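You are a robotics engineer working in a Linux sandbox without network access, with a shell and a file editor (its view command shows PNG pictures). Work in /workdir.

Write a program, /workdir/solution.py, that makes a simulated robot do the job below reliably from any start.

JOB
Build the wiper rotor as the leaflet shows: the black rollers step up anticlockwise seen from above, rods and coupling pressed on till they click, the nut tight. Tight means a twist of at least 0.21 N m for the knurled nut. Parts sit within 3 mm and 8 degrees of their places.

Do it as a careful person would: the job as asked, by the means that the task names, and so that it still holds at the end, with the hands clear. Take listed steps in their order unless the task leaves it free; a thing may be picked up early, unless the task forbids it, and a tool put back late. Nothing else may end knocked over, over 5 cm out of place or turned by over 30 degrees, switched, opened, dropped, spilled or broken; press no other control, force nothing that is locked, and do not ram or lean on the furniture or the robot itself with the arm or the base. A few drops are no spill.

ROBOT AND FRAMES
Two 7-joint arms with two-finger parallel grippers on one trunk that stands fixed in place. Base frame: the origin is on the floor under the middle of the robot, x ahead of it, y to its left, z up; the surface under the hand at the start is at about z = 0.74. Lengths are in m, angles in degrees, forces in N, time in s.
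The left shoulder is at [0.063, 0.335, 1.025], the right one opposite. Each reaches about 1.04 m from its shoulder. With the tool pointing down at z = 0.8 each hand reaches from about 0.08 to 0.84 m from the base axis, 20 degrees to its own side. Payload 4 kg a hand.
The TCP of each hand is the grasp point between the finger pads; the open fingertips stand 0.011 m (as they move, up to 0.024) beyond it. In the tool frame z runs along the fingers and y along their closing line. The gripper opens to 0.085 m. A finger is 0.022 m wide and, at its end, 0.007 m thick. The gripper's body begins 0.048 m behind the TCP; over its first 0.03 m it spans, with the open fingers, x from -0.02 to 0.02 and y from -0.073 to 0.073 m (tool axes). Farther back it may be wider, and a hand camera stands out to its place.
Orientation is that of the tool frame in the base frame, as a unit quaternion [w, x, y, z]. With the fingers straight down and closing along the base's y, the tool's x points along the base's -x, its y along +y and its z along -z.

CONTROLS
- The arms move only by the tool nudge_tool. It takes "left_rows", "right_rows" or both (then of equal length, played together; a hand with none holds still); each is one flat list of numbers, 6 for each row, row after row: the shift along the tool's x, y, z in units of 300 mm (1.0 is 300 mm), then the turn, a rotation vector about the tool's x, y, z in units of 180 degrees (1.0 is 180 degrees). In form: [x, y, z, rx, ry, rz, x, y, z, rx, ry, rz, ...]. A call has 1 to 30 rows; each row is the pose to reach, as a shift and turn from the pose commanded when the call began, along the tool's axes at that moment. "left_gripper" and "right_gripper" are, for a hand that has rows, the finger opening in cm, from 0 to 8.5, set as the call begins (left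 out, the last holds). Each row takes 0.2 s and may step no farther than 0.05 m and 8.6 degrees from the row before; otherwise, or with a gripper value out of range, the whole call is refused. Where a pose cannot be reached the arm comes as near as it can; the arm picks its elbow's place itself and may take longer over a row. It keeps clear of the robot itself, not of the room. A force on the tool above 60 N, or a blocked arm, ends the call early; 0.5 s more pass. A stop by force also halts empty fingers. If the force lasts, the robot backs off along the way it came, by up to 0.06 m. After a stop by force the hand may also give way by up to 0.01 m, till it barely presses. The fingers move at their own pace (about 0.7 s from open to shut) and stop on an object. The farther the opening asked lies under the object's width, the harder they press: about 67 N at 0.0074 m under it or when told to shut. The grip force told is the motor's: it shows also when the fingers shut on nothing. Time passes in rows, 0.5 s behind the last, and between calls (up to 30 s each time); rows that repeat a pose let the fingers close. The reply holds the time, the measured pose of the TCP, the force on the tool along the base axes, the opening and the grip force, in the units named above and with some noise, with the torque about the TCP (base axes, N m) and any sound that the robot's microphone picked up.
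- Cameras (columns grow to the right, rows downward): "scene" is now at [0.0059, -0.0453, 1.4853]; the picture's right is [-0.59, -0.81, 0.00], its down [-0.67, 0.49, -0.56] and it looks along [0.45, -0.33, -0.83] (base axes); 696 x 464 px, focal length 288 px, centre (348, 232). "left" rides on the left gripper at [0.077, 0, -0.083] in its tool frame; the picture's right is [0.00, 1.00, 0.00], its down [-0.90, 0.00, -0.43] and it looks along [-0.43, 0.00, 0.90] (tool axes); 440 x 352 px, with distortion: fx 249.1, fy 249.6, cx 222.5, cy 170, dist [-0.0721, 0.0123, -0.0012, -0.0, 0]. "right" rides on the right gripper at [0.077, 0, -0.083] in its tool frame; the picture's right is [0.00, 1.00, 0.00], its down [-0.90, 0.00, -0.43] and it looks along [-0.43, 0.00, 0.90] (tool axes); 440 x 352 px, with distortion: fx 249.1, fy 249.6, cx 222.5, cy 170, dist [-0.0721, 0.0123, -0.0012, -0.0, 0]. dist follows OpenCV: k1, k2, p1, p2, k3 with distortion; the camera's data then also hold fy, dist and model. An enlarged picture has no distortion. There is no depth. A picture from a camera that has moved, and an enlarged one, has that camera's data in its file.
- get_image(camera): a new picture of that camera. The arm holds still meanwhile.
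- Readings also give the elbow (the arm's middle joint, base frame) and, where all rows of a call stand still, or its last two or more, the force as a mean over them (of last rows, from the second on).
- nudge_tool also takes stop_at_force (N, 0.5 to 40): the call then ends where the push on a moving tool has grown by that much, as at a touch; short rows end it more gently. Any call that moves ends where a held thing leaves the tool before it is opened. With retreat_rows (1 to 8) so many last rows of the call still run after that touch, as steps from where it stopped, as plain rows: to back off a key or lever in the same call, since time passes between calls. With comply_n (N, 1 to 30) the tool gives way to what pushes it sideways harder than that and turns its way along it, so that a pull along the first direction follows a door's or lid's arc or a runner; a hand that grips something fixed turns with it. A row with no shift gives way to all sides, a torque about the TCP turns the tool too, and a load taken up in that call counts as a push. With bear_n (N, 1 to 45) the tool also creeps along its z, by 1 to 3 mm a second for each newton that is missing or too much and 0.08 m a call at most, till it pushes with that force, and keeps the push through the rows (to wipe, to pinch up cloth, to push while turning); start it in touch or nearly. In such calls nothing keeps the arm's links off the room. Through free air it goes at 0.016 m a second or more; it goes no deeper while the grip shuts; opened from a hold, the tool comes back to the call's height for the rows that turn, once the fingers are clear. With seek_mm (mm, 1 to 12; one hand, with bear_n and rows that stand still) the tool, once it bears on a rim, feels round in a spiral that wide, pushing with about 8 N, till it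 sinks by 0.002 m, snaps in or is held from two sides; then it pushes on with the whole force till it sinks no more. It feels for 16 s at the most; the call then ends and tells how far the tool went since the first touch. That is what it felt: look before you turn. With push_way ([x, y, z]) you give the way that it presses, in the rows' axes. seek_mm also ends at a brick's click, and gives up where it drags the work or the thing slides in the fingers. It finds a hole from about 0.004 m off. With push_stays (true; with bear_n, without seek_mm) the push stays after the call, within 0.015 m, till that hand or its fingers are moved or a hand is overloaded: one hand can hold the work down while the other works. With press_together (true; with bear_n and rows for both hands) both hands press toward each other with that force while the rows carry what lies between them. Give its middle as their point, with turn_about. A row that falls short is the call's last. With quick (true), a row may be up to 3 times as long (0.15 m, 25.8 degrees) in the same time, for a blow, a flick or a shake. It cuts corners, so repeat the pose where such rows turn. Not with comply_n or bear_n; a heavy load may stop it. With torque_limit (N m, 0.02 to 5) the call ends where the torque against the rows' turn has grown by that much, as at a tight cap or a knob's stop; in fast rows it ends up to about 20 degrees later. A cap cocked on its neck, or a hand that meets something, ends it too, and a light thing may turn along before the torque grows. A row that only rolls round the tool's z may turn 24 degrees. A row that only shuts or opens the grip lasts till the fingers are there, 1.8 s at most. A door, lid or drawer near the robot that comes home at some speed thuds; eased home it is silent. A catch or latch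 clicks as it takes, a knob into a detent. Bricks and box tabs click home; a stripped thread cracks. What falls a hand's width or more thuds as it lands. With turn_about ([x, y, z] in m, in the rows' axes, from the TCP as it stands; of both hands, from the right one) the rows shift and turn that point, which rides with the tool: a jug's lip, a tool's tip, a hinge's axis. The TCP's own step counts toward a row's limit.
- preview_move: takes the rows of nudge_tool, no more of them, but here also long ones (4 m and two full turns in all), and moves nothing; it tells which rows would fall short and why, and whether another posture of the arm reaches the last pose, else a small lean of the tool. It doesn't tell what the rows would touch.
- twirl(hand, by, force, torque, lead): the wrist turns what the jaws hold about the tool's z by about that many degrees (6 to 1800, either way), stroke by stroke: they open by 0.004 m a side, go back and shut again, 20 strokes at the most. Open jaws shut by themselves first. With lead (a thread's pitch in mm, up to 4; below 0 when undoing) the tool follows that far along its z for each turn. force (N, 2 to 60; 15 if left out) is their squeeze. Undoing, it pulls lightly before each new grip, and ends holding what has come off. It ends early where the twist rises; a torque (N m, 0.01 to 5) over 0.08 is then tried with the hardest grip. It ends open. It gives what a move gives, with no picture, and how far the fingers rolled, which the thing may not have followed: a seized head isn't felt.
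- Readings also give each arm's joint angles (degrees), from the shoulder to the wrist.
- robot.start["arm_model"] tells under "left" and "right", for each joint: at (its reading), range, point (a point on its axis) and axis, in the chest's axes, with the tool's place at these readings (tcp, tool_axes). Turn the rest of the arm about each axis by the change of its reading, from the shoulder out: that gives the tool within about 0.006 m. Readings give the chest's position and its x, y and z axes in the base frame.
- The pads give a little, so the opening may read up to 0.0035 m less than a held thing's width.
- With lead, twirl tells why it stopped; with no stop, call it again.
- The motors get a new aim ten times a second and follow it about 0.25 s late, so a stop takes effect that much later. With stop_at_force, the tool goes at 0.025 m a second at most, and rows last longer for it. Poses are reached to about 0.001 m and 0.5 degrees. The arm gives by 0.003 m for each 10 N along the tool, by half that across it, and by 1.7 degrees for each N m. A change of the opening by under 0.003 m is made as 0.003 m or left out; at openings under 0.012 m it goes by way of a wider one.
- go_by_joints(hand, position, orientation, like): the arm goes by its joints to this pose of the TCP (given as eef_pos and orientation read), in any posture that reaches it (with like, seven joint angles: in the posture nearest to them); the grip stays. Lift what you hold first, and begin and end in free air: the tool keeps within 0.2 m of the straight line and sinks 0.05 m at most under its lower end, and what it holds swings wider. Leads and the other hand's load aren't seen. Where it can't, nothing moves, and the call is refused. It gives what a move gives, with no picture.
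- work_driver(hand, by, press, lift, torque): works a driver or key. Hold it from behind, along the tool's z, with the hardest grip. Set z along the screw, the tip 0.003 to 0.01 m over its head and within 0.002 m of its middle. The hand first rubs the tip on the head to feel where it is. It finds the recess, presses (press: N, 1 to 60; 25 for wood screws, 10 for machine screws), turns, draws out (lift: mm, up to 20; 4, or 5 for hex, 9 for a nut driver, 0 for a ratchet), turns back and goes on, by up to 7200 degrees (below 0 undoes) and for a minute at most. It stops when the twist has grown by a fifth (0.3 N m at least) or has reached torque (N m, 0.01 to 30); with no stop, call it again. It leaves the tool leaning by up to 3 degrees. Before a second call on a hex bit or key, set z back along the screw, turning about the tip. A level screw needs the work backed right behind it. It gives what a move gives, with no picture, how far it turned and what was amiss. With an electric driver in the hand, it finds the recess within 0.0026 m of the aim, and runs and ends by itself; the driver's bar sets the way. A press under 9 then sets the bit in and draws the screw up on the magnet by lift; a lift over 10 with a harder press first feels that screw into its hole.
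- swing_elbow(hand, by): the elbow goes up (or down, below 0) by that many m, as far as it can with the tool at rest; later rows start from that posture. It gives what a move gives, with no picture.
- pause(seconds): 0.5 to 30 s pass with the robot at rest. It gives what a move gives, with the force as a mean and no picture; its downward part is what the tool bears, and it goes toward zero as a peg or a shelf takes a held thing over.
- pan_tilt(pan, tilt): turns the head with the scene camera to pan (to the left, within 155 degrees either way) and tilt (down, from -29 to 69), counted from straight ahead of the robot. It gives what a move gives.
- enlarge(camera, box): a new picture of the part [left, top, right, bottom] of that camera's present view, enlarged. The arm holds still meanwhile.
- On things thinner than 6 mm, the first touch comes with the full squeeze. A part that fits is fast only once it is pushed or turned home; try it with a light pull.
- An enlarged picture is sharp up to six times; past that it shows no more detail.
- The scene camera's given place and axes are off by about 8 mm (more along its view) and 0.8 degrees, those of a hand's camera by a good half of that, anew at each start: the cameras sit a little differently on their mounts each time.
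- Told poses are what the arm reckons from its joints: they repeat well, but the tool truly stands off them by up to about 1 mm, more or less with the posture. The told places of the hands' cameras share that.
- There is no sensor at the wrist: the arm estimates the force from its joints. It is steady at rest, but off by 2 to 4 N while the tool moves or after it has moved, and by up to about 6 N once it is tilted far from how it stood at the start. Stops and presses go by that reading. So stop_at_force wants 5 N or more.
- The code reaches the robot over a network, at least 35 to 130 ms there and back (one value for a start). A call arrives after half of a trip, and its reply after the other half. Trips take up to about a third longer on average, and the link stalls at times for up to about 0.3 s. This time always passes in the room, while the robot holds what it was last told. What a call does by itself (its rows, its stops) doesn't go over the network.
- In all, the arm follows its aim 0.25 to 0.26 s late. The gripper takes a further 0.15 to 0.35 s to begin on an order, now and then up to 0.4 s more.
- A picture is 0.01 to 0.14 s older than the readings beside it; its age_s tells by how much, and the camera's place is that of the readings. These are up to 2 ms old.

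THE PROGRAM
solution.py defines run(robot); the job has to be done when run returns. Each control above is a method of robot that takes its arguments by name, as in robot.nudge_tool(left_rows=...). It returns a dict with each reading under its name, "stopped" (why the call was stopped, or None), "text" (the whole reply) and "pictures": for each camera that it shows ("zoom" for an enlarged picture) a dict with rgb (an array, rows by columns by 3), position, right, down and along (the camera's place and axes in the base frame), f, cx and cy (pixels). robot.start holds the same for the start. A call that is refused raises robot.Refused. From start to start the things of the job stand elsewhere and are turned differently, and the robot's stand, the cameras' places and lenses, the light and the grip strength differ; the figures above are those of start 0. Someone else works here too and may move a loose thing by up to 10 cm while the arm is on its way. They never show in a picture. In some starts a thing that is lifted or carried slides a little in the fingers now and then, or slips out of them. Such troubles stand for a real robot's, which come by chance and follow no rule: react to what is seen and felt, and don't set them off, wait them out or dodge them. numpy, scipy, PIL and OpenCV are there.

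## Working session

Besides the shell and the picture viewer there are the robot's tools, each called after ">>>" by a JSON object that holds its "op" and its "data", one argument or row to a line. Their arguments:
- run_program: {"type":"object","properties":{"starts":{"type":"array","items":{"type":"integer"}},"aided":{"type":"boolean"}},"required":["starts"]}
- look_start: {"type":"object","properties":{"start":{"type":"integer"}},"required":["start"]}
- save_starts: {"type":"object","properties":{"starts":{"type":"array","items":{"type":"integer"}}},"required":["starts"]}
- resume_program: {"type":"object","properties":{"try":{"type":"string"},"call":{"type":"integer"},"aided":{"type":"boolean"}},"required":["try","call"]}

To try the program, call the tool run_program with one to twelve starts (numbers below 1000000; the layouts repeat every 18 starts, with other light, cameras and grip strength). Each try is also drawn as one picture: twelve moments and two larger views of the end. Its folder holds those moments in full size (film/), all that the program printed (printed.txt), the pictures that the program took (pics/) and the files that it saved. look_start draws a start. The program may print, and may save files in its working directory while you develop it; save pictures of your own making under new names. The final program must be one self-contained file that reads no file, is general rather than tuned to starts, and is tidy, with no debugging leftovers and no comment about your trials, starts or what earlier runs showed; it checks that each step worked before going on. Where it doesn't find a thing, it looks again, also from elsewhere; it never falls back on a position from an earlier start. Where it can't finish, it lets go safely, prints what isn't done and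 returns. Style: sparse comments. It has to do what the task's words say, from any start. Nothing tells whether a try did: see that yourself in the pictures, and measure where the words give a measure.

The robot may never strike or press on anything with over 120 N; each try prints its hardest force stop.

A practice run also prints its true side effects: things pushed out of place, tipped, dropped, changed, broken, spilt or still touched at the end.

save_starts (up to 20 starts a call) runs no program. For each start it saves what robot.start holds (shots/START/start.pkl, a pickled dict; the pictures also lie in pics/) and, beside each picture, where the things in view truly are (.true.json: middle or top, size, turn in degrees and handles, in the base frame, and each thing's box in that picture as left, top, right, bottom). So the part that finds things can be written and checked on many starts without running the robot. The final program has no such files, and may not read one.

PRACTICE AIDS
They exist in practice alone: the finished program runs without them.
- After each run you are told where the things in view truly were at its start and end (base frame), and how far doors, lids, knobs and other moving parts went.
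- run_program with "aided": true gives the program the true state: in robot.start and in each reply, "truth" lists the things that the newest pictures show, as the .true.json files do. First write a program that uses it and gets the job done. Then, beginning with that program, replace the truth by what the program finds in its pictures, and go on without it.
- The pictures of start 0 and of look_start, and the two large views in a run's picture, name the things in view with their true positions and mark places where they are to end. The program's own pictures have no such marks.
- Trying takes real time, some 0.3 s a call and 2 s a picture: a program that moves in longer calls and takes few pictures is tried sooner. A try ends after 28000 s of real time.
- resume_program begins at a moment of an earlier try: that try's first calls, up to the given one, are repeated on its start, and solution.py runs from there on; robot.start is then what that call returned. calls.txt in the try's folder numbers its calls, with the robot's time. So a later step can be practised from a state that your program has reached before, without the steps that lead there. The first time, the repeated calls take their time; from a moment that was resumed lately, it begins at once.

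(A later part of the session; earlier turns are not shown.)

```bash
cd /workdir && cat dev/mock.py dev/mm.sh dev/mont.py
```

```text
"""Offline stand-in for the robot: kinematics, crude contacts and a ray-cast picture. usage: mock.py start [solution] [fault...]"""
import sys,os,pickle,json,runpy,time
import numpy as np, cv2
G={}
for f in ('a_geom','b_vision','d_hand','e_plan'): exec(open(f'/workdir/src/{f}.py').read(),G)
globals().update({k:v for k,v in G.items() if not k.startswith('__')})
STEELC,BRASS=(150,150,152),(190,160,70)
TUBES={ROD:[(0,0,0,129,5,0,STEELC),(0,0,129,130.5,4.5,0,STEELC),(0,0,130.5,132,3.8,0,STEELC),(0,0,132,133.5,3.1,0,STEELC),(0,0,133.5,135,2.5,0,(200,200,200))],RING:[(0,0,0,9,10.7,6.3,(190,135,75))],BLACK:[(0,0,0,20,12.8,7.3,(25,25,27))],
 WHITE:[(0,0,0,36,12.8,7.3,(225,225,228))],DISH:[(0,0,0,12,27,24.4,STEELC),(0,0,0,3,25,7,(110,110,112)),(0,0,0,14,12,7.25,STEELC)],
 NUT:[(0,0,0,17,15.6,6.25,BRASS)],COUPLING:[(0,0,0,22,16.7,0,(220,130,40))],
 SPIDER:[(0,0,0,20,14.5,7.25,STEELC)]+[(s[0],s[1],0,8,11,5.6,STEELC) for s in SOCKETS]}
ROTOR=[(0,0,0,12,60,0,(120,120,124))]+[(x,y,12,20,10.6,6.7,(175,175,178)) for x,y,_ in SOCKETS]+[(x,y,a,b,r-.3,0,STEELC) for x,y,a,b,r in SHAFT.cores]
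class Thing:
    def __init__(s,kind,pose): s.kind,s.pose,s.on=kind,pose,False
def cast(eye,D,things,boxes):
    n=len(D);T=(BENCH-eye[2])/np.minimum(D[:,2],-1e-3);C=np.tile(vec(55,88,68),(n,1))
    def put(i,t,ok,col,N):
        ok=ok&(t>1)&(t<T[i]);j=i[ok];T[j]=t[ok];C[j]=vec(*col)*(0.55+0.45*np.clip(N[ok]@vec(.3,.3,.9),-.5,1))[:,None]
    Dn=D/np.linalg.norm(D,axis=1)[:,None]
    def near(c,r):
        v=c-eye;return np.nonzero(v@v-(Dn@v)**2<r*r)[0]
    for tubes,P in things:
        for x,y,z0,z1,r,ri,col in tubes:
            i=near(P((x,y,(z0+z1)/2)),np.hypot(r,(z1-z0)/2)+1)
            if not len(i): continue
            o=P.local(eye)-(x,y,0);d=D[i]@P.R
            for z,sg in((z1,1),(z0,-1)):
                t=(z-o[2])/(d[:,2]+1e-12);q=np.hypot(*(o[:2]+t[:,None]*d[:,:2]).T)
                put(i,t,(q<r)&(q>=ri),col,np.tile(sg*P.R[:,2],(len(i),1)))
            for rr,sg in((r,-1),(ri,1)):
                if not rr: continue
                a=(d[:,:2]**2).sum(1)+1e-12;b=d[:,:2]@o[:2];disc=b*b-a*(o[:2]@o[:2]-rr*rr)
                t=(-b+sg*np.sqrt(np.maximum(disc,0)))/a;p=o+t[:,None]*d
                put(i,t,(disc>0)&(p[:,2]>z0)&(p[:,2]<z1),vec(*col)*(1 if sg<0 else .6),(-sg*p*(1,1,0)/rr)@P.R.T)
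    for lo,hi,P,col in boxes:
        lo,hi=vec(*lo),vec(*hi);i=near(P((lo+hi)/2),norm(hi-lo)/2+1)
        if not len(i): continue
        o=P.local(eye);d=D[i]@P.R+1e-12;a,b=(lo-o)/d,(hi-o)/d;m=np.minimum(a,b);t=m.max(1)
        put(i,t,t<np.maximum(a,b).min(1),col,(-np.eye(3)[m.argmax(1)]*np.sign(d))@P.R.T)
    return C
class Robot:
    class Refused(Exception): pass
    def __init__(s,start,faults):
        s.start=pickle.load(open(f'/workdir/shots/{start%18}/start.pkl','rb'));s.rng=np.random.default_rng(start);s.faults=faults
        th={}
        for c in ['scene','left','right']:
            for t in json.load(open(f'/workdir/shots/{start%18}/pics/000_{c}.true.json'))['things']: th[(t['name'],tuple(t['centre']))]=t
        K={'thrust ring':RING,'short roller':BLACK,'long roller':WHITE,'top spider':SPIDER,'distributor dish':DISH};s.things=[];rods=[]
        for t in th.values():
            p=vec(1000*t['centre'][0],1000*t['centre'][1],BENCH);yaw=[v for k,v in t.items() if 'turn' in k or 'yaw' in k][0]
            if t['name']=='rotor shaft': s.rotor=upright(p,yaw-90)
            elif t['name']=='guide rod': rods.append(p)
            elif t['name'] in K: s.things.append(Thing(K[t['name']],upright(p,yaw)))
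        s.rack=upright(min(rods,key=lambda p:p[1])-(0,60,0));s.things+=[Thing(ROD,upright(s.rack(q))) for q in RACK_SLOTS]
        for k in LOOSE:
            while sum(t.kind is k for t in s.things)<k.count:
                p=s.rack((s.rng.uniform(-400,0),s.rng.uniform(-200,330),0))
                if min(norm(p-t.pose.p)-30*(t.kind is SPIDER) for t in s.things)>62 and norm(p-s.rotor.p)>100: s.things.append(Thing(k,upright(p)))
        s.tool={};s.w={'left':85,'right':85};s.t=0;s.held=None;s.F=0;s.tq=0;s.calls=0;s.pics=0;s.trim=np.r_[s.rng.normal(0,2.5,3),s.rng.normal(0,.3,3)];s.picks=0;s.carry=0;s.sunk=0
        s.C=Chain(s.start,'right');s.q=vec(*s.start['right_joint angles']);s.hits=set()
        for h in s.w: w,x,y,z=s.start[h+'_orientation'];s.tool[h]=Pose(1000*vec(*s.start[h+'_eef_pos']),Rotation.from_quat([x,y,z,w]).as_matrix())
    def reply(s,stopped=None,heard=''):
        r=dict(stopped=stopped,text=heard,clock=s.t,pictures={});s.calls+=1
        for h,T in s.tool.items():
            x,y,z,w=Rotation.from_matrix(T.R).as_quat()
            r.update({h+'_eef_pos':list(T.p/1000),h+'_orientation':[w,x,y,z],h+'_opening':s.w[h]/1000,h+'_force':[0,0,s.F],h+'_ft_torque':[0,0,s.tq+s.rng.normal(0,.12)],h+'_joint angles':list(s.q),h+'_elbow':[0]*3,h+'_grasp_force':50})
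        return r
    def floor(s,t,free=False):
        q=s.rotor.local(t.pose.p);r=np.hypot(*q[:2]);k=t.kind
        if r>60 or t.pose.lean>20: return BENCH
        below=[o for o in s.things if o is not t and o.on and norm((o.pose.p-t.pose.p)[:2])<4 and o.kind is not ROD]
        if r<2.5: z=max([BENCH+SHOULDER]+[o.pose.p[2]+o.kind.height for o in below]);return z+(max(0,getattr(t,'run',THREAD_RUN)) if k is NUT else 4 if k is COUPLING else 0)
        if min(norm((q-c)[:2]) for c in SOCKETS)<2.5: return BENCH+ROD_FOOT if k is ROD else max([BENCH+20]+[o.pose.p[2]+o.kind.height for o in below])
        return BENCH+12
    def lay(s,t,p,yaw):
        on=norm((p-s.rotor.p)[:2])<60
        t.pose=Pose((p[0],p[1],BENCH+t.kind.width/2+12*on),turn(UP*yaw)@turn([0,90,0]));t.pose=t.pose.shifted(-t.kind.height/2*t.pose.R[:,2])
    def grip(s,w):
        T=s.tool['right']
        if s.held and w>s.held.kind.width:
            t=s.held;s.held=None;s.F=s.tq=s.sunk=0;z=s.floor(t);t.on=z>BENCH+12 or z==BENCH+ROD_FOOT
            if t.pose.lean>20: s.lay(t,t.pose((0,0,t.kind.height/2)),bearing(t.pose.R[:,2]))
            else:
                if not t.on and t.pose.p[2]-z>4: print('MOCK drop',t.kind.label,t.pose.p[2]-z)
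                xy=min([s.rotor.p]+[s.rotor(c) for c in SOCKETS],key=lambda c:norm((c-t.pose.p)[:2]))[:2] if t.on else t.pose.p[:2]
                t.pose=upright((*xy,z),t.pose.yaw)
        if not s.held:
            for t in s.things:
                a=T.local(t.pose(np.linspace(0,t.kind.height,30)[:,None]*UP));a=a[(abs(a[:,0])<12)&(a[:,2]>-16)&(a[:,2]<tip_reach(t.kind.width)+2)&(abs(a[:,1])<s.w['right']/2)]
                if len(a) and w<t.kind.width:
                    t.pose=t.pose.shifted(-a[0,1]*T.R[:,1]);s.held,s.g=t,T.inverse()*t.pose;s.carry=0;s.picks+=not t.on;break
        s.w['right']=s.held.kind.width-1.5 if s.held else w
    def nudge_tool(s,left_rows=None,right_rows=None,left_gripper=None,right_gripper=None,stop_at_force=None,quick=False,torque_limit=None,bear_n=None,push_way=None,seek_mm=None):
        if bear_n:
            s.F=bear_n;s.sunk=bear_n/1.2*bool(s.held);s.t+=1.4;return s.reply(None,'heard: snap' if bear_n>(20 if not s.held else 13) else '')
        h='left' if left_rows else 'right';rows=np.array(left_rows or right_rows).reshape(-1,6);assert 1<=len(rows)<=30
        O=s.tool[h].shifted(-s.sunk*UP*(h=='right'));P=[O]+[O*Pose(300*r[:3],turn(180*r[3:])) for r in rows]
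        for a,b in zip(P,P[1:]):
            v=turn_of(a.R.T@b.R);lim=3 if quick else 1
            if norm(b.p-a.p)>50*lim or norm(v)>(24 if norm(v[:2])<.01 else 8.6*lim): print('MOCK refused',norm(b.p-a.p),v);raise s.Refused('row')
        s.t+=.2*len(rows)+.6
        if h=='left':
            s.tool[h]=P[-1];return s.reply()
        if right_gripper is not None: s.grip(10*right_gripper)
        heard='';F0=s.F;tq0=s.tq
        for a,b in zip(P,P[1:]):
            sp=posture(b)
            if sp[0]>734 or abs(sp[2])>175 or sp[1]>120: print('MOCK posture',np.round(sp),b.p.round())
            n=1+int(max(norm(b.p-a.p)/(.5 if stop_at_force else 50),norm(turn_of(a.R.T@b.R))/3*bool(torque_limit)))
            for k in range(1,n+1):
                T=Pose(a.p+(b.p-a.p)*k/n,a.R@turn(turn_of(a.R.T@b.R)*k/n));t=s.held
                if t:
                    yaw=t.pose.yaw;t.pose=T*s.g;s.carry+=norm((T.p-s.tool[h].p)[:2])
                    if t.kind is NUT and t.on:
                        t.run=getattr(t,'run',THREAD_RUN)+wrap(t.pose.yaw-yaw)*THREAD_PITCH/360;over=-t.run*360/THREAD_PITCH-35
                        if over>0:
                            t.run+=over*THREAD_PITCH/360
                            if 'weak' not in s.faults:
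                                M=upright(s.rotor.p,-over)*Pose(-s.rotor.p);s.rotor=M*s.rotor
                                for o in s.things:
                                    if o.on and o is not t: o.pose=M*o.pose
                        s.tq=min(max(0,-t.run*360/THREAD_PITCH*.009),max(0,s.tq-.1*wrap(t.pose.yaw-yaw)))
                    s.sunk=max(0,s.floor(t)-t.pose.p[2]);s.F=1.2*s.sunk;T=T.shifted(s.sunk*UP);t.pose=T*s.g
                    if t.kind in(ROD,COUPLING) and s.F>11 and F0<=11 and s.floor(t)>BENCH: heard='heard: snap'
                    if s.slips(): s.tool[h]=T;return s.reply('the held thing left the tool','heard: thud')
                s.tool[h]=T
                if k==n: s.track(T)
                if stop_at_force and s.F-F0>stop_at_force: return s.reply('force',heard)
                if torque_limit and s.tq-tq0>torque_limit: return s.reply('torque',heard)
        return s.reply(None,heard)
    def pause(s,seconds): s.t+=seconds;return s.reply()
    def track(s,G):
        for _ in range(3):
            T,P,A=s.C.forward(s.q);e=np.r_[(G.p-T.p)/1000,np.radians(turn_of(G.R@T.R.T))]
            s.q=s.q+np.degrees(np.linalg.pinv(np.vstack([np.cross(A,T.p-P).T/1000,A.T]),1e-3)@e)
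        s.watch(G,P)
    def watch(s,T,P):
        def once(*a):
            if a[0] not in s.hits: print('MOCK',*a,'t',round(s.t))
            s.hits.add(a[0])
        if (abs(s.q)>[175,126,175,145,175,117,175]).any(): once('limit',s.q.round())
        if P[3,1]-62<s.rack.p[1]-250: once('elbow at wall',P[3].round())
        B=gripper_boxes(s.w['right'])
        if T.p[1]-extent(T.R,B)[1]<s.rack.p[1]-250: once('hand at wall',T.p.round())
        if T.p[2]-extent(T.R,B)[2]<BENCH-1: once('hand in mat',T.p.round())
        for name,X in [(t.kind.label,t.pose(t.kind.hull)) for t in s.things if t is not s.held]+[('furniture',s.rack(FURNITURE)),('shaft',s.rotor((DISC+SHAFT).tops()))]:
            q=T.local(X)[:,None]
            if ((q>B[:,0]+1.5)&(q<B[:,1]-1.5)).all(-1).any(): once('touch '+name,T.p.round())
    def go_by_joints(s,hand,position,orientation,like):
        w,x,y,z=orientation;G=Pose(1000*vec(*position),Rotation.from_quat([x,y,z,w]).as_matrix());q0,q1=s.q,vec(*like)
        E=s.C.forward(q1)[0]
        if norm(E.p-G.p)>3 or norm(turn_of(E.R.T@G.R))>1 or (abs(q1)>[175,126,175,145,175,117,175]).any(): print('MOCK jump refused',G.p.round(),q1.round(),norm(E.p-G.p));raise s.Refused('joints')
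        s.t+=.8+abs(q1-q0).max()/20;s.jumps=getattr(s,'jumps',0)+1
        for s.q in np.linspace(q0,q1,12)[1:]:
            T,P,_=s.C.forward(s.q);s.watch(T,P);s.carry+=norm((T.p-s.tool[hand].p)[:2]);s.tool[hand]=T
            if s.held:
                s.held.pose=T*s.g
                if s.slips(): return s.reply('the held thing left the tool','heard: thud')
        s.tool[hand]=G
        if s.held: s.held.pose=G*s.g
        return s.reply()
    def slips(s):
        t=s.held
        for f in s.faults:
            if f==f'drop{s.picks}' and s.carry>60:
                s.faults=[g for g in s.faults if g!=f];s.held=None;s.w['right']=0;s.lay(t,t.pose.p+np.r_[s.rng.normal(0,15,2),0],s.rng.uniform(0,360));print('MOCK slip',t.kind.label,t.pose.p.round())
                return True
    def enlarge(s,camera,box):
        l,t,r,b=box;k=min(440/(r-l),352/(b-t));W,H=int(round((r-l)*k)),int(round((b-t)*k));f=LENS_F*k*.95;c=((LENS_CENTRE-(l,t))*k-(W/2,H/2))*.95+(W/2,H/2)
        T=s.tool['right'];told=T*MOUNT;E=told.varied(s.trim);u,v=np.meshgrid(np.arange(W)+.5,np.arange(H)+.5)
        D=np.stack([(u-c[0])/f,(v-c[1])/f,1+0*u],-1).reshape(-1,3)@E.R.T
        boxes=[((-19,-79.5,0),(19,79.5,30),s.rack,(200,200,205))]+[(a,b,T,(40,40,42)) for a,b in gripper_boxes(s.w['right'])[7:]]
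        for t in s.things:
            if t.kind is SPIDER: boxes+=[((12,-5.5,0),(35,5.5,8),t.pose*upright((0,0,0),120*j),STEELC) for j in range(3)]
        C=cast(E.p,D,[(TUBES[t.kind],t.pose) for t in s.things]+[(ROTOR,s.rotor)],boxes).reshape(H,W,3)
        rgb=np.clip(cv2.GaussianBlur(C,(0,0),.9)+s.rng.normal(0,1.5,C.shape),0,255).astype(np.uint8);s.pics+=1;s.t+=.2
        return dict(pictures=dict(zoom=dict(rgb=rgb,position=told.p/1000,right=told.R[:,0],down=told.R[:,1],along=told.R[:,2],f=f,cx=c[0],cy=c[1])))
if __name__=='__main__':
    st=int(sys.argv[1]);d=f'/workdir/mock/{st}';os.system(f'rm -rf {d};mkdir -p {d};cp /workdir/solution.py {d}');os.chdir(d);t0=time.time()
    R=Robot(st,sys.argv[2:]);runpy.run_path('solution.py')['run'](R)
    print('MOCK end',st,'on',sum(t.on for t in R.things),'/',len(R.things),'t %.0f jumps %d calls %d pics %d real %.0f'%(R.t,R.jumps,R.calls,R.pics,time.time()-t0))
#!/bin/bash
# mm.sh "start [faults]" ... : runs the mock two at a time
export OMP_NUM_THREADS=1 OPENBLAS_NUM_THREADS=1; cd /workdir
printf '%s\n' "$@" | xargs -P2 -I{} bash -c 'python dev/mock.py {} 2>&1 | cut -c1-170 | uniq -c | tail -${N:-12}'
import sys,cv2,numpy as np
def mont(ims,cols,out,scale=1):
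    ims=[cv2.imread(i) if isinstance(i,str) else i for i in ims]
    h=max(i.shape[0] for i in ims);w=max(i.shape[1] for i in ims)
    rows=(len(ims)+cols-1)//cols
    m=np.zeros((rows*h,cols*w,3),np.uint8)
    for k,i in enumerate(ims): m[k//cols*h:k//cols*h+i.shape[0],k%cols*w:k%cols*w+i.shape[1]]=i
    if scale!=1:m=cv2.resize(m,None,fx=scale,fy=scale,interpolation=cv2.INTER_AREA)
    cv2.imwrite(out,m)
if __name__=='__main__':
    mont(sys.argv[3:],int(sys.argv[2]),sys.argv[1])
```

```bash
cd /workdir && grep -n "PRINT\|==\|stock" runs/017_start1/log.txt | cut -c1-260 | head -40; echo; grep -n "PRINT\|==" runs/017_start4/log.txt | cut -c1-200 | head -30; echo; grep -n "PRINT\|stock" runs/017_start0/log.txt | cut -c1-330 | head -14
```

```text
8:== calibrating the camera cpu 3
25:  stock True trim [-5.3  1.6  7.1 -0.1  0.4 -0.5] guide(775,-232,1.0) guide(776,-292,1.0) guide(776,-352,1.0) thrus(556,-174,3.9) thrus(354,-18,1.9) thrus(372,112,1.9) black(613,-145,3.0) black(473,-125,2.3) black(654,75,1.5) white(407,-130,3.8) white(525,-
26:== guide rod A cpu 11
53:== guide rod B cpu 12
83:== guide rod C cpu 13
92:PRINT guide rod C: the guide rod has left the fingers
97:  stock True trim [-5.3  1.6  7.1 -0.1  0.4 -0.5] thrus(555,-175,3.9) thrus(353,-19,1.9) thrus(372,111,1.9) black(613,-145,2.9) black(473,-125,2.3) black(654,73,1.5) white(407,-130,3.8) white(524,-110,1.9) white(523,22,1.9) white(465,-74,1.9) white(522,-32,
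101:  stock True trim [-5.3  1.6  7.1 -0.1  0.4 -0.5] thrus(555,-174,3.9) thrus(354,-18,1.9) thrus(372,112,1.9) black(612,-145,2.9) black(473,-124,2.4) black(654,74,1.4) white(406,-129,3.8) white(523,22,1.9) white(524,-110,1.9) white(523,-33,1.9) white(613,-63
102:PRINT guide rod C: no guide rod is to be had
106:  stock True trim [-5.3  1.6  7.1 -0.1  0.4 -0.5] thrus(555,-174,3.9) thrus(372,112,1.9) thrus(354,-18,1.9) black(612,-145,3.0) black(472,-124,2.3) black(653,74,1.5) white(406,-129,3.8) white(522,-33,1.9) white(524,-111,1.9) white(522,22,1.9) white(612,-63
107:PRINT guide rod C: no guide rod is to be had
111:  stock True trim [-5.3  1.6  7.1 -0.1  0.4 -0.5] thrus(555,-174,3.9) thrus(372,111,1.9) thrus(354,-19,1.9) black(612,-145,2.9) black(472,-124,2.4) black(654,74,1.5) white(406,-130,3.8) white(523,22,1.9) white(523,-33,1.9) white(613,-63,1.9) white(465,-74,
112:PRINT guide rod C: no guide rod is to be had
116:  stock True trim [-5.3  1.6  7.1 -0.1  0.4 -0.5] thrus(555,-174,3.9) thrus(354,-18,1.9) thrus(372,111,1.9) black(612,-145,2.9) black(473,-125,2.4) black(654,74,1.5) white(406,-130,3.8) white(465,-74,1.9) white(523,23,1.9) white(613,-63,1.9) white(523,-32,
117:PRINT guide rod C: no guide rod is to be had
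121:  stock True trim [-5.3  1.6  7.1 -0.1  0.4 -0.5] thrus(555,-174,3.9) thrus(353,-18,1.9) thrus(373,111,1.9) black(612,-146,3.0) black(473,-124,2.3) black(653,74,1.5) white(406,-129,3.8) white(524,-111,1.9) white(522,-33,1.9) white(523,22,1.9) white(613,-63
122:PRINT guide rod C: no guide rod is to be had
126:  stock True trim [-5.3  1.6  7.1 -0.1  0.4 -0.5] thrus(555,-174,3.9) thrus(354,-19,1.9) thrus(372,111,1.9) black(613,-146,2.9) black(473,-124,2.4) black(654,74,1.4) white(406,-129,3.8) white(523,-33,1.9) white(523,23,1.9) white(613,-63,1.9) white(465,-74,
127:PRINT guide rod C: no guide rod is to be had
128:PRINT Stopped: guide rod C keeps failing. Not done: guide rod C, thrust ring on rod A, thrust ring on rod B, thrust ring on rod C, black roller in layer 1 of rod A, white roller in layer 1 of rod B, white roller in layer 1 of rod C, white roller in layer 2

8:== calibrating the camera cpu 2
22:== guide rod A cpu 9
49:== guide rod B cpu 10
59:PRINT guide rod B: the guide rod has left the fingers
91:== guide rod C cpu 16
98:PRINT guide rod C: no guide rod is to be had
103:PRINT guide rod C: no guide rod is to be had
108:PRINT guide rod C: no guide rod is to be had
113:PRINT guide rod C: no guide rod is to be had
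118:PRINT guide rod C: no guide rod is to be had
123:PRINT guide rod C: no guide rod is to be had
128:PRINT guide rod C: no guide rod is to be had
129:PRINT Stopped: guide rod C keeps failing. Not done: guide rod C, thrust ring on rod A, thrust ring on rod B, thrust ring on rod C, black roller in layer 1 of rod A, white roller in layer 1 of rod 

20:  stock True trim [-0.2 -0.7 -4.8  0.1  0.1 -0. ] guide(626,-232,1.0) guide(627,-292,1.0) guide(627,-352,1.0) thrus(559,-81,1.9) thrus(317,28,1.0) thrus(315,80,1.0) black(571,-164,2.7) black(501,-58,1.7) black(311,-83,0.6) white(384,-98,1.9) white(433,-71,1.9) white(539,-5,1.9) white(441,16,1.9) white(487,115,1.8) white(512,-
216:  stock True trim [-0.2 -0.7 -4.8  0.1  0.1 -0. ] black(502,-58,1.6) black(312,-83,0.6) white(433,-71,1.9) white(384,-98,1.9) white(538,-6,1.9) white(441,16,1.9) white(487,115,1.8) white(512,-183,1.0) top s(457,-194,3.5) distr(228,-485,0.9) knurl(270,-281,1.0) coupl(337,-286,1.0)
217:PRINT white roller in layer 1 of rod B: the white roller is not where it was
226:  stock True trim [-0.2 -0.7 -4.8  0.1  0.1 -0. ] black(502,-58,1.7) black(312,-83,0.6) white(433,-71,1.9) white(384,-97,1.9) white(539,-5,1.9) white(487,115,1.9) white(441,16,1.9) white(326,-23,1.0) top s(457,-194,3.4) distr(228,-485,0.9) knurl(269,-282,1.0) coupl(336,-285,0.9)
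227:PRINT white roller in layer 1 of rod B: the white roller is not where it was
262:  stock True trim [-0.2 -0.7 -4.8  0.1  0.1 -0. ] black(502,-58,1.7) black(312,-83,0.6) white(433,-70,1.9) white(440,16,1.9) white(539,-6,1.9) white(486,116,1.9) white(326,-23,1.0) top s(458,-194,3.5) distr(229,-484,0.9) knurl(269,-281,1.0) coupl(337,-286,1.0)
263:PRINT white roller in layer 1 of rod C: the white roller is not where it was
272:  stock True trim [-0.2 -0.7 -4.8  0.1  0.1 -0. ] black(502,-59,1.7) black(312,-83,0.6) white(432,-71,1.9) white(441,16,1.9) white(539,-4,1.9) white(487,115,1.9) white(513,-184,1.1) top s(457,-194,3.5) distr(228,-485,0.9) knurl(269,-281,1.0) coupl(336,-285,0.9)
273:PRINT white roller in layer 1 of rod C: the white roller is not where it was
282:  stock True trim [-0.2 -0.7 -4.8  0.1  0.1 -0. ] black(502,-58,1.7) black(312,-83,0.6) white(433,-71,1.9) white(441,16,1.9) white(539,-4,1.9) white(487,115,1.9) white(513,-184,1.1) top s(457,-194,3.5) distr(228,-485,0.9) knurl(269,-281,1.0) coupl(336,-285,1.0)
283:PRINT white roller in layer 1 of rod C: the white roller is not where it was
292:  stock True trim [-0.2 -0.7 -4.8  0.1  0.1 -0. ] black(502,-57,1.6) black(312,-82,0.6) white(539,-5,1.9) white(432,-71,1.9) white(441,16,1.9) white(487,115,1.8) white(326,-23,0.9) top s(457,-194,3.5) distr(229,-485,0.9) knurl(269,-281,1.0) coupl(336,-286,0.9)
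293:PRINT white roller in layer 1 of rod C: the white roller is not where it was
302:  stock True trim [-0.2 -0.7 -4.8  0.1  0.1 -0. ] black(502,-58,1.7) black(312,-83,0.6) white(440,16,1.9) white(432,-71,1.9) white(539,-5,1.9) white(487,115,1.8) white(512,-183,1.0) top s(457,-194,3.5) distr(228,-484,0.9) knurl(269,-281,1.0) coupl(336,-286,1.0)
```

```bash
cd /workdir && for d in runs/0{08,09,13,14,17}_*; do n=$(grep -c "left the tool" $d/log.txt 2>/dev/null); echo "$d picks $(grep -c 'close_on<pick' $d/log.txt 2>/dev/null) slips $n"; done; grep -h -B3 "left the tool" runs/014_start4/log.txt runs/014_start1/log.txt runs/017_start{1,4}/log.txt runs/013_start{1,4}/log.txt 2>/dev/null | cut -c1-190
```

```text
runs/008_start2 picks 0 slips 0
runs/008_start22 picks 0 slips 0
runs/008_start5 picks 0 slips 0
runs/009_start2 picks 0 slips 0
runs/009_start4 picks 0 slips 0
runs/009_start5 picks 0 slips 0
runs/013_start0 picks 0 slips 0
runs/013_start1 picks 0 slips 0
runs/013_start13 picks 0 slips 0
runs/013_start15 picks 0 slips 0
runs/013_start4 picks 0 slips 0
runs/013_start8 picks 0 slips 0
runs/014_start0 picks 0 slips 0
runs/014_start1 picks 0 slips 2
runs/014_start14 picks 0 slips 0
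runs/014_start15 picks 0 slips 0
runs/014_start4 picks 0 slips 3
runs/014_start8 picks 0 slips 0
runs/017_start0 picks 0 slips 0
runs/017_start1 picks 0 slips 1
runs/017_start15 picks 0 slips 0
runs/017_start3 picks 0 slips 0
runs/017_start4 picks 0 slips 1
runs/017_start6 picks 0 slips 0
play<go<pick t=123.5 [711.5 -47.1 767.5] F [-0.2 -0.7 -0.5] w 35.6 g 0 
play<grip<close_on t=125.0 [711.5 -47.1 767.7] F [ 0.2 -0.9 -0.1] w 21.1 g 39 
play<go<lift t=126.2 [710.7 -46.9 793.3] F [-0.3 -0.2 -1.4] w 21.1 g 39 
play<travel<line_up t=130.2 [ 623.6 -213.2  970.4] F [ 0.9  0.3 -1.5] w 0.0 g 32 17 (right hand): the held thing left the tool; the commanded heard: thud
--
play<go<pick t=230.2 [651.9 -79.1 790.8] F [0.4 0.1 0.5] w 40.5 g 0 
play<go<pick t=231.6 [652.2 -79.1 770. ] F [ 0.2 -0.3 -0.4] w 40.5 g 0 
play<grip<close_on t=233.2 [652.1 -79.1 769.9] F [ 0.1 -0.2 -0.4] w 26.0 g 38 
play<go<lift t=234.5 [652.2 -79.4 795.6] F [-0.1  0.4 -0.8] w 0.0 g 28 3 (right hand): the held thing left the tool; the commanded 
--
play<go<pick t=447.1 [608.6  69.5 768.2] F [0.  0.1 0.2] w 40.5 g 0 
play<grip<close_on t=448.5 [608.6  69.8 768.6] F [-0.1  0.1  1. ] w 26.0 g 39 
play<go<lift t=449.7 [608.3  69.2 793.6] F [ 0.   0.  -1.8] w 26.0 g 39 
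play<travel<line_up t=453.8 [ 665.4 -238.6  969.5] F [ 0.  -1.  -0.3] w 0.0 g 27 17 (right hand): the held thing left the tool; the commanded heard: thud
--
  [35] fit pick [ 556.7 -175.2  740.8] d [-1.1 -0.2  0.8] [-0. -0. -0.] sup 1.00
play<go<pick t=175.1 [ 564.2 -179.3  779.9] F [ 0.  -0.7  1.5] w 36.7 g 0 
play<go<pick t=176.3 [ 563.5 -178.8  768.8] F [-0.6 -1.1  2.7] w 36.7 g 0 
play<grip<close_on t=178.0 [ 563.5 -179.   769.3] F [-0.7 -1.6  1.7] w 0.0 g 42 2 (right hand): the held thing left the tool; the commanded 
--
play<go<pick t=261.0 [383.  113.9 767.8] F [-0.8 -0.1  0. ] w 36.5 g 0 
play<grip<close_on t=262.6 [383.4 114.  768.7] F [-1.  -0.1 -0.1] w 21.3 g 52 
play<go<lift t=263.8 [383.9 114.1 794.2] F [-0.6 -0.5 -1.7] w 21.3 g 52 
play<travel<line_up t=266.2 [386.5 113.  960.8] F [-0.6 -1.3  0.8] w 0.0 g 42 9 (right hand): the held thing left the tool; the commanded  heard: thud
--
play<go<pick t=121.8 [ 764.3 -349.2  906.1] F [-0.9  0.3  0.3] w 23.5 g 0 
play<go<pick t=123.8 [ 765. -348.  868.] F [0.3 0.6 0.3] w 23.5 g 0 
play<grip<close_on t=125.4 [ 764.5 -349.1  868.7] F [-0.1 -0.2 -0.5] w 10.0 g 52 
play<go<lift t=126.7 [ 765.2 -348.6  913.6] F [-0.4  0.  -0.5] w 0.0 g 41 3 (right hand): the held thing left the tool; the commanded 
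--
play<go<pick t=95.7 [ 725.6 -293.8  903.9] F [-1.1 -0.7 -0.1] w 23.5 g 0 
play<go<pick t=97.8 [ 725.5 -294.8  867.1] F [-0.1  0.8  0.1] w 24.0 g 0 
play<grip<close_on t=99.2 [ 725.3 -294.9  866.7] F [-0.4  0.7 -0.3] w 9.9 g 39 
play<go<lift t=100.5 [ 725.3 -294.4  912.3] F [-1.  -0.9 -0.8] w 0.0 g 31 3 (right hand): the held thing left the tool; the commanded 
```

```bash
cd /workdir && grep -h "see_held" runs/014_start4/log.txt runs/017_start{3,6,15}/log.txt | cut -c1-150 | awk '{print}' | head -90; ls runs/014_start4 | head -20
```

```text
  [9] fit see_held [ 614.  -234.2  843.4] d [ 0.2 -0.3  1.4] [-0.1 -0.2 -0. ] sup 0.97 0.92 1.00
  [13] fit see_held [ 601.1 -310.   845. ] d [ 0.4 -0.   0.1] [ 0.  -0.3  0. ] sup 0.96 1.00 1.00
  [17] fit see_held [ 672.3 -283.   844.9] d [0.1 0.6 2. ] [-0.3 -0.7 -0. ] sup 0.87 1.00 0.93
  [22] fit see_held [ 613.7 -233.8  943.8] d [ 0.2  0.2 -0.7] [-0.4  2.3  0. ] sup 0.95 0.93 1.00
  [26] fit see_held [ 601.8 -308.7  944.3] d [-0.   0.4  0.2] [-0.  -0.5 -0. ] sup 0.94 0.89 1.00
  [30] fit see_held [ 672.3 -282.   943.2] d [-0.1  0.4  0.6] [-0.1  0.1 -0. ] sup 1.00 1.00 1.00
  [35] fit see_held [ 614.5 -234.6  941.2] d [ 0.3  0.4 -0.5] [-0.2 -0.2 -0. ] sup 0.97 1.00 0.93 1.00
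  [39] fit see_held [ 601.6 -310.6  930.4] d [0.6 0.3 0.1] [-0.1 -0.3 -0. ] sup 0.88 0.85 0.80 1.00
  [43] fit see_held [ 672.4 -282.1  930.9] d [ 0.3  0.3 -0. ] [-0.2 -0.3 -0. ] sup 0.89 0.90 0.77 1.00
  [47] fit see_held [ 612.3 -234.8  932.8] d [ 0.6  0.4 -0.1] [-0.1 -0.3 -0. ] sup 0.90 0.98 0.80 1.00
  [51] fit see_held [ 601.2 -310.4  939.4] d [ 0.9  0.4 -0.3] [-0.1 -0.8 -0. ] sup 0.88 0.83 0.83 0.93
  [55] fit see_held [ 673.  -281.8  931.9] d [0.3 0.4 0.2] [-0.1 -0.4 -0. ] sup 0.88 0.94 0.80 0.93
  [59] fit see_held [ 611.1 -235.3  931.4] d [0.5 0.3 0.1] [-0.1 -0.4 -0. ] sup 0.93 0.94 0.93 0.96
  [63] fit see_held [ 602.2 -310.1  932.1] d [ 0.4  0.3 -0. ] [-0.2 -0.3 -0. ] sup 0.93 0.89 0.90 1.00
  [69] fit see_held [ 672.7 -280.6  940.6] d [0.2 0.4 0.4] [-0.1 -0.5 -0. ] sup 0.98 1.00 0.97 1.00
  [73] fit see_held [ 629.5 -274.6  951.9] d [-0.4  0.   0. ] [-0.  -0.  -0.1] sup 0.94 0.96 1.00 1.00 1.00
  [77] fit see_held [ 629.4 -274.5  953.6] d [-0.4  0.4 -0.1] [-0.1  0.1  0. ] sup 0.93 0.95 0.90 0.92 1.00
  [81] fit see_held [ 629.8 -275.8  955.2] d [-0.   0.4  0.5] [-0.1  0.   0. ] sup 1.00 1.00 1.00
  [85] fit see_held [ 628.2 -275.1  955.4] d [-0.   0.4  0.1] [ 0.  -2.9 -0. ] sup 0.98 0.98
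  [87] fit see_held [ 673.8 -387.   955.4] d [ 0.5  0.  -0. ] [ 0.1 -1.7  0. ] sup 0.98 0.97
  [88] fit see_held [ 669.8 -388.6  956.7] d [-0.5 -0.   1.6] [-0.  -0.1  0. ] sup 0.76 0.98
  [89] fit see_held [ 673.7 -387.   953.3] d [-0.9  0.   0.8] [-0.1 -2.4 -0. ] sup 0.70 0.65
  [90] fit see_held [ 673.5 -387.2  960.5] d [-0.1  0.1  0.1] [-0.  -0.2 -0. ] sup 0.72 0.91
  [93] fit see_held [ 674.9 -386.5  955.3] d [0.2 0.  0.1] [ 0.1 -0.9  0. ] sup 0.99 0.98
  [94] fit see_held [ 671.2 -388.   956.4] d [-0.7 -0.   1.6] [-0.   0.2  0. ] sup 0.76 0.97
  [95] fit see_held [ 674.7 -386.7  953. ] d [-1.1  0.1  1.2] [-0.1 -2.2 -0. ] sup 0.68 0.66
  [96] fit see_held [ 674.5 -386.8  960.3] d [ 0.1  0.  -0.5] [-0.  -0.5 -0. ] sup 0.73 0.95
  [99] fit see_held [ 674.3 -387.1  955.6] d [0.4 0.  0.5] [ 0.  -2.2  0. ] sup 0.98 0.97
  [100] fit see_held [ 673.8 -387.3  955.1] d [-0.4  0.  -0.3] [ 0.   1.3 -0. ] sup 0.98 0.97
  [101] fit see_held [ 666.5 -390.2  950.3] d [0.4 0.  0. ] [-0. -2. -0.] sup 0.83 0.78
  [102] fit see_held [ 674.1 -387.2  960.3] d [ 0.4  0.  -0.6] [-0. -1. -0.] sup 0.73 0.94
  [105] fit see_held [ 673.9 -386.5  954.8] d [0.8 0.  0.6] [-0.  -3.5 -0. ] sup 0.95 0.94
  [106] fit see_held [ 668.5 -388.6  956.6] d [-0.1  0.   0.4] [-0.  -0.1 -0. ] sup 0.93 0.95
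  [107] fit see_held [ 665.4 -389.8  952. ] d [-0.3 -0.   1.3] [ 0.  -0.3 -0. ] sup 0.94 0.97
  [108] fit see_held [ 674.7 -386.1  960.2] d [-0.4  0.  -1.1] [ 0.1  1.8 -0. ] sup 0.93 0.91
  [111] fit see_held [ 674.6 -386.6  953.2] d [ 0.7 -0.  -0.5] [ 0.  -1.3  0. ] sup 0.93 0.92
  [112] fit see_held [ 670.1 -388.4  955.2] d [-0.1 -0.  -0.9] [ 0. -0. -0.] sup 0.94 0.97
  [113] fit see_held [ 666.8 -389.7  950.8] d [-0.2  0.   1. ] [-0.  -0.3 -0. ] sup 0.90 0.92
  [114] fit see_held [ 675.3 -385.6  959.8] d [ 0.4 -0.1 -1.9] [ 0.   0.9 -0. ] sup 0.83 0.89
  [117] fit see_held [ 674.4 -386.7  954.7] d [ 0.8 -0.   0.4] [-0.  -2.7 -0. ] sup 0.93 0.91
  [118] fit see_held [ 670.3 -388.4  956.8] d [-0.2  0.   0.1] [-0.  0. -0.] sup 0.94 0.97
  [119] fit see_held [ 676.8 -385.7  952.8] d [-1.3 -0.1  1.2] [ 0.  -1.1  0. ] sup 0.63 0.58
  [120] fit see_held [ 678.5 -384.2  962.7] d [ 0.2  0.  -0. ] [-0.  -0.4 -0. ] sup 0.75 0.83
  [7] fit see_held [ 506.  -224.3  843.3] y -125.6 d [ 0.4 -0.   0.2] [ 0.1 -0.2  0. ] sup 0.94 0.92 1.00
  [11] fit see_held [ 442.7 -267.5  842.2] y -145.8 d [ 0.3 -0.   0.2] [ 0.  -0.2  0. ] sup 0.98 1.00 1.00
  [15] fit see_held [ 511.2 -299.7  842.5] y 134.5 d [ 0.6 -0.   0.2] [-0.3 -0.1 -0. ] sup 0.97 1.00 0.86
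  [19] fit see_held [ 505.  -224.3  945. ] y 94.3 d [0.1 0.2 0.3] [-0.  -0.2 -0. ] sup 1.00 1.00 1.00
  [23] fit see_held [ 443.2 -269.   947.1] y -154.9 d [0.3 0.3 1.7] [-0.  -0.1 -0. ] sup 0.98 0.97 1.00
  [27] fit see_held [ 512.8 -300.5  946. ] y -75.5 d [-0.   0.3  0.1] [-0.1 -0.1 -0. ] sup 0.99 1.00 0.96
  [31] fit see_held [ 505.8 -224.7  946.3] y -165.4 d [ 0.3  0.4 -0. ] [-0.  -0.1  0. ] sup 0.96 0.96 0.97 0.96
  [35] fit see_held [ 444.1 -268.1  932. ] y -155.5 d [ 0.7  0.4 -0.4] [-0.2 -0.4 -0. ] sup 0.95 1.00 0.93 0.96
  [39] fit see_held [ 512.3 -300.4  933. ] y 114.7 d [ 0.7  0.2 -0.3] [-0.1 -0.4 -0. ] sup 0.94 0.98 0.93 0.89
  [43] fit see_held [ 506.5 -224.7  932.4] y 104.3 d [ 0.5  0.3 -0.2] [-0.1 -0.5 -0. ] sup 0.92 0.98 0.73 0.96
  [47] fit see_held [ 443.7 -269.2  940.4] y -155.3 d [ 0.5  0.3 -0.6] [-0.1 -0.8 -0. ] sup 0.98 1.00 1.00 0.96
  [51] fit see_held [ 512.9 -301.3  933. ] y -95.2 d [ 0.6  0.3 -0.3] [ 0.  -0.3  0. ] sup 0.97 0.96 0.93 1.00
  [55] fit see_held [ 505.7 -225.6  932. ] y -145.2 d [0.6 0.2 0. ] [-0.1 -0.2 -0. ] sup 0.93 0.98 0.93 0.85
  [61] fit see_held [ 444.3 -267.8  931.9] y 165.0 d [ 0.5  0.3 -0.2] [-0.2 -0.3 -0. ] sup 0.93 0.90 0.93 0.92
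  [66] fit see_held [ 511.8 -299.7  942.5] y 114.8 d [ 0.8  0.3 -0.2] [ 0.  -0.6  0. ] sup 0.98 0.98 1.00 1.00
  [70] fit see_held [ 487.5 -264.6  955.1] y -56.0 d [-0.  -0.2  0. ] [-0.   0.1  0. ] sup 0.96 0.98 1.00 0.86 1.00
  [74] fit see_held [ 487.9 -265.   954.5] y 164.9 d [ 0.1  0.3 -0. ] [-0.1 -0.1 -0. ] sup 0.98 1.00 0.98 0.94 1.00
  [78] fit see_held [ 487.9 -264.5  955.2] y -164.9 d [0.3 0.3 0.1] [-0.1 -0.1 -0. ] sup 0.98 0.97 1.00
  [129] fit see_held [ 479.9 -260.8  953.7] y -174.7 d [-0.2  0.2  0.4] [ 0.1 -2.6  0. ] sup 0.95 0.94
  [7] fit see_held [520.8  37.3 843.1] y -92.1 d [-0.5 -0.4  0.6] [ 0.3  0.4 -0. ] sup 0.92 0.83 1.00
  [11] fit see_held [494.2 -33.7 843.4] y 178.2 d [-0.5 -0.1  1. ] [ 0.4  0.3 -0. ] sup 0.91 1.00 0.67
  [15] fit see_held [569.2 -23.  843.3] y 168.0 d [-0.2 -0.2  0.8] [ 0.5  0.2 -0. ] sup 0.95 1.00 0.87
  [19] fit see_held [522.8  37.8 949.2] y 137.7 d [-0.2 -0.7  0.7] [ 0.   0.2 -0. ] sup 1.00 1.00 1.00
  [23] fit see_held [493.9 -32.5 945.4] y -122.1 d [-0.1 -0.6  0.9] [ 0.1  0.1 -0. ] sup 0.98 0.97 1.00
  [27] fit see_held [570.8 -22.8 946.2] y 137.7 d [-1.3 -0.7  0.9] [ 0.1 -0.   0. ] sup 1.00 1.00 1.00
  [31] fit see_held [521.5  37.  943. ] y -61.9 d [-0.5 -0.7  0.5] [ 0.1  0.2 -0. ] sup 0.96 0.91 1.00 1.00
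  [35] fit see_held [492.4 -33.8 932.2] y -131.9 d [ 0.4 -0.5  0.1] [ 0.1 -0.1  0. ] sup 0.93 0.96 0.83 1.00
  [39] fit see_held [570.9 -23.1 932.7] y 128.0 d [-0.1 -0.7  0.5] [ 0.1  0.3 -0. ] sup 0.95 1.00 1.00 0.93
  [43] fit see_held [523.1  36.5 932.9] y 138.0 d [ 0.4 -0.6 -0.1] [ 0.3  0.1 -0. ] sup 0.93 0.93 0.87 1.00
  [47] fit see_held [493.6 -32.5 941.7] y -121.5 d [-0.2 -0.6  0.5] [ 0.2 -0.2  0. ] sup 0.93 0.96 0.83 1.00
  [51] fit see_held [568.6 -23.9 932.4] y -42.2 d [ 0.2 -0.6  0.1] [ 0.2  0.1 -0. ] sup 0.90 0.93 0.80 1.00
  [55] fit see_held [521.9  36.5 932. ] y 138.5 d [ 0.2 -0.6  0.1] [ 0.2 -0.1  0. ] sup 0.95 0.98 0.83 1.00
  [60] fit see_held [493.8 -33.1 931.2] y -142.3 d [ 0.4 -0.5  0.1] [ 0.2  0.1 -0. ] sup 0.92 0.89 0.93 1.00
  [65] fit see_held [568.6 -22.  942.9] y 147.9 d [ 0.9 -0.7 -0.1] [ 0.2 -0.3  0. ] sup 0.98 0.98 1.00 0.96
  [69] fit see_held [527.9  -5.6 956.6] y 98.5 d [0.1 0.5 0.4] [-0.3 -0.2  0.3] sup 0.95 0.94 1.00 0.91 0.88
  [73] fit see_held [527.6  -5.6 956.2] y -142.0 d [-0.4 -0.6  0.2] [ 0.1  0.5 -0. ] sup 0.96 0.97 0.93 1.00 1.00
  [77] fit see_held [527.8  -5.5 956.8] y -121.6 d [ 0.3 -0.6  0.6] [ 0.3 -0.   0. ] sup 0.94 0.91 1.00
  [133] fit see_held [519.7   5.4 957.5] y -143.9 d [-0.5 -0.6  0.8] [ 0.1 -1.9  0. ] sup 0.96 0.95
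  [7] fit see_held [ 320.7 -309.2  843.8] y -96.4 d [ 0.7 -0.2 -0. ] [ 0.3 -0.2  0. ] sup 0.90 0.88 1.00
  [11] fit see_held [ 312.1 -382.8  842.9] y 83.6 d [ 1.3 -0.3 -0.2] [ 0.1 -0.5  0. ] sup 0.94 1.00 1.00
  [15] fit see_held [ 381.6 -354.   844.3] y 173.8 d [ 0.3 -0.3  1.3] [ 0.2 -0.6  0. ] sup 0.86 1.00 0.93
  [19] fit see_held [ 320.6 -309.   945.5] y -86.3 d [ 0.3 -0.4 -0.1] [-0.2 -0.2 -0. ] sup 0.97 0.97 0.96
  [23] fit see_held [ 311.  -384.1  945.8] y -136.3 d [-0.2 -0.4 -0.2] [ 0.  -0.2  0. ] sup 0.99 0.98 1.00
  [27] fit see_held [ 381.2 -353.7  945.8] y 163.8 d [ 0.1 -0.4  0.1] [ 0.  -0.2  0. ] sup 1.00 1.00 1.00
  [31] fit see_held [ 320.6 -308.9  942.9] y -86.3 d [ 0.7 -0.4  0. ] [-0.  -0.3 -0. ] sup 0.95 0.94 0.93 1.00
  [35] fit see_held [ 311.5 -384.9  931.3] y -106.4 d [ 0.6 -0.4 -0.1] [-0.2 -0.3 -0. ] sup 0.93 0.93 0.90 1.00
  [39] fit see_held [ 380.5 -353.7  931.5] y 163.6 d [ 0.3 -0.5  0.2] [ 0.  -0.3  0. ] sup 0.98 1.00 1.00 1.00
calls.txt
film
film.png
joints.npy
log.txt
o000.jpg
o001.jpg
o002.jpg
o003.jpg
o004.jpg
o005.jpg
o006.jpg
o007.jpg
o008.jpg
o009.jpg
o010.jpg
o011.jpg
o012.jpg
o013.jpg
o014.jpg
```

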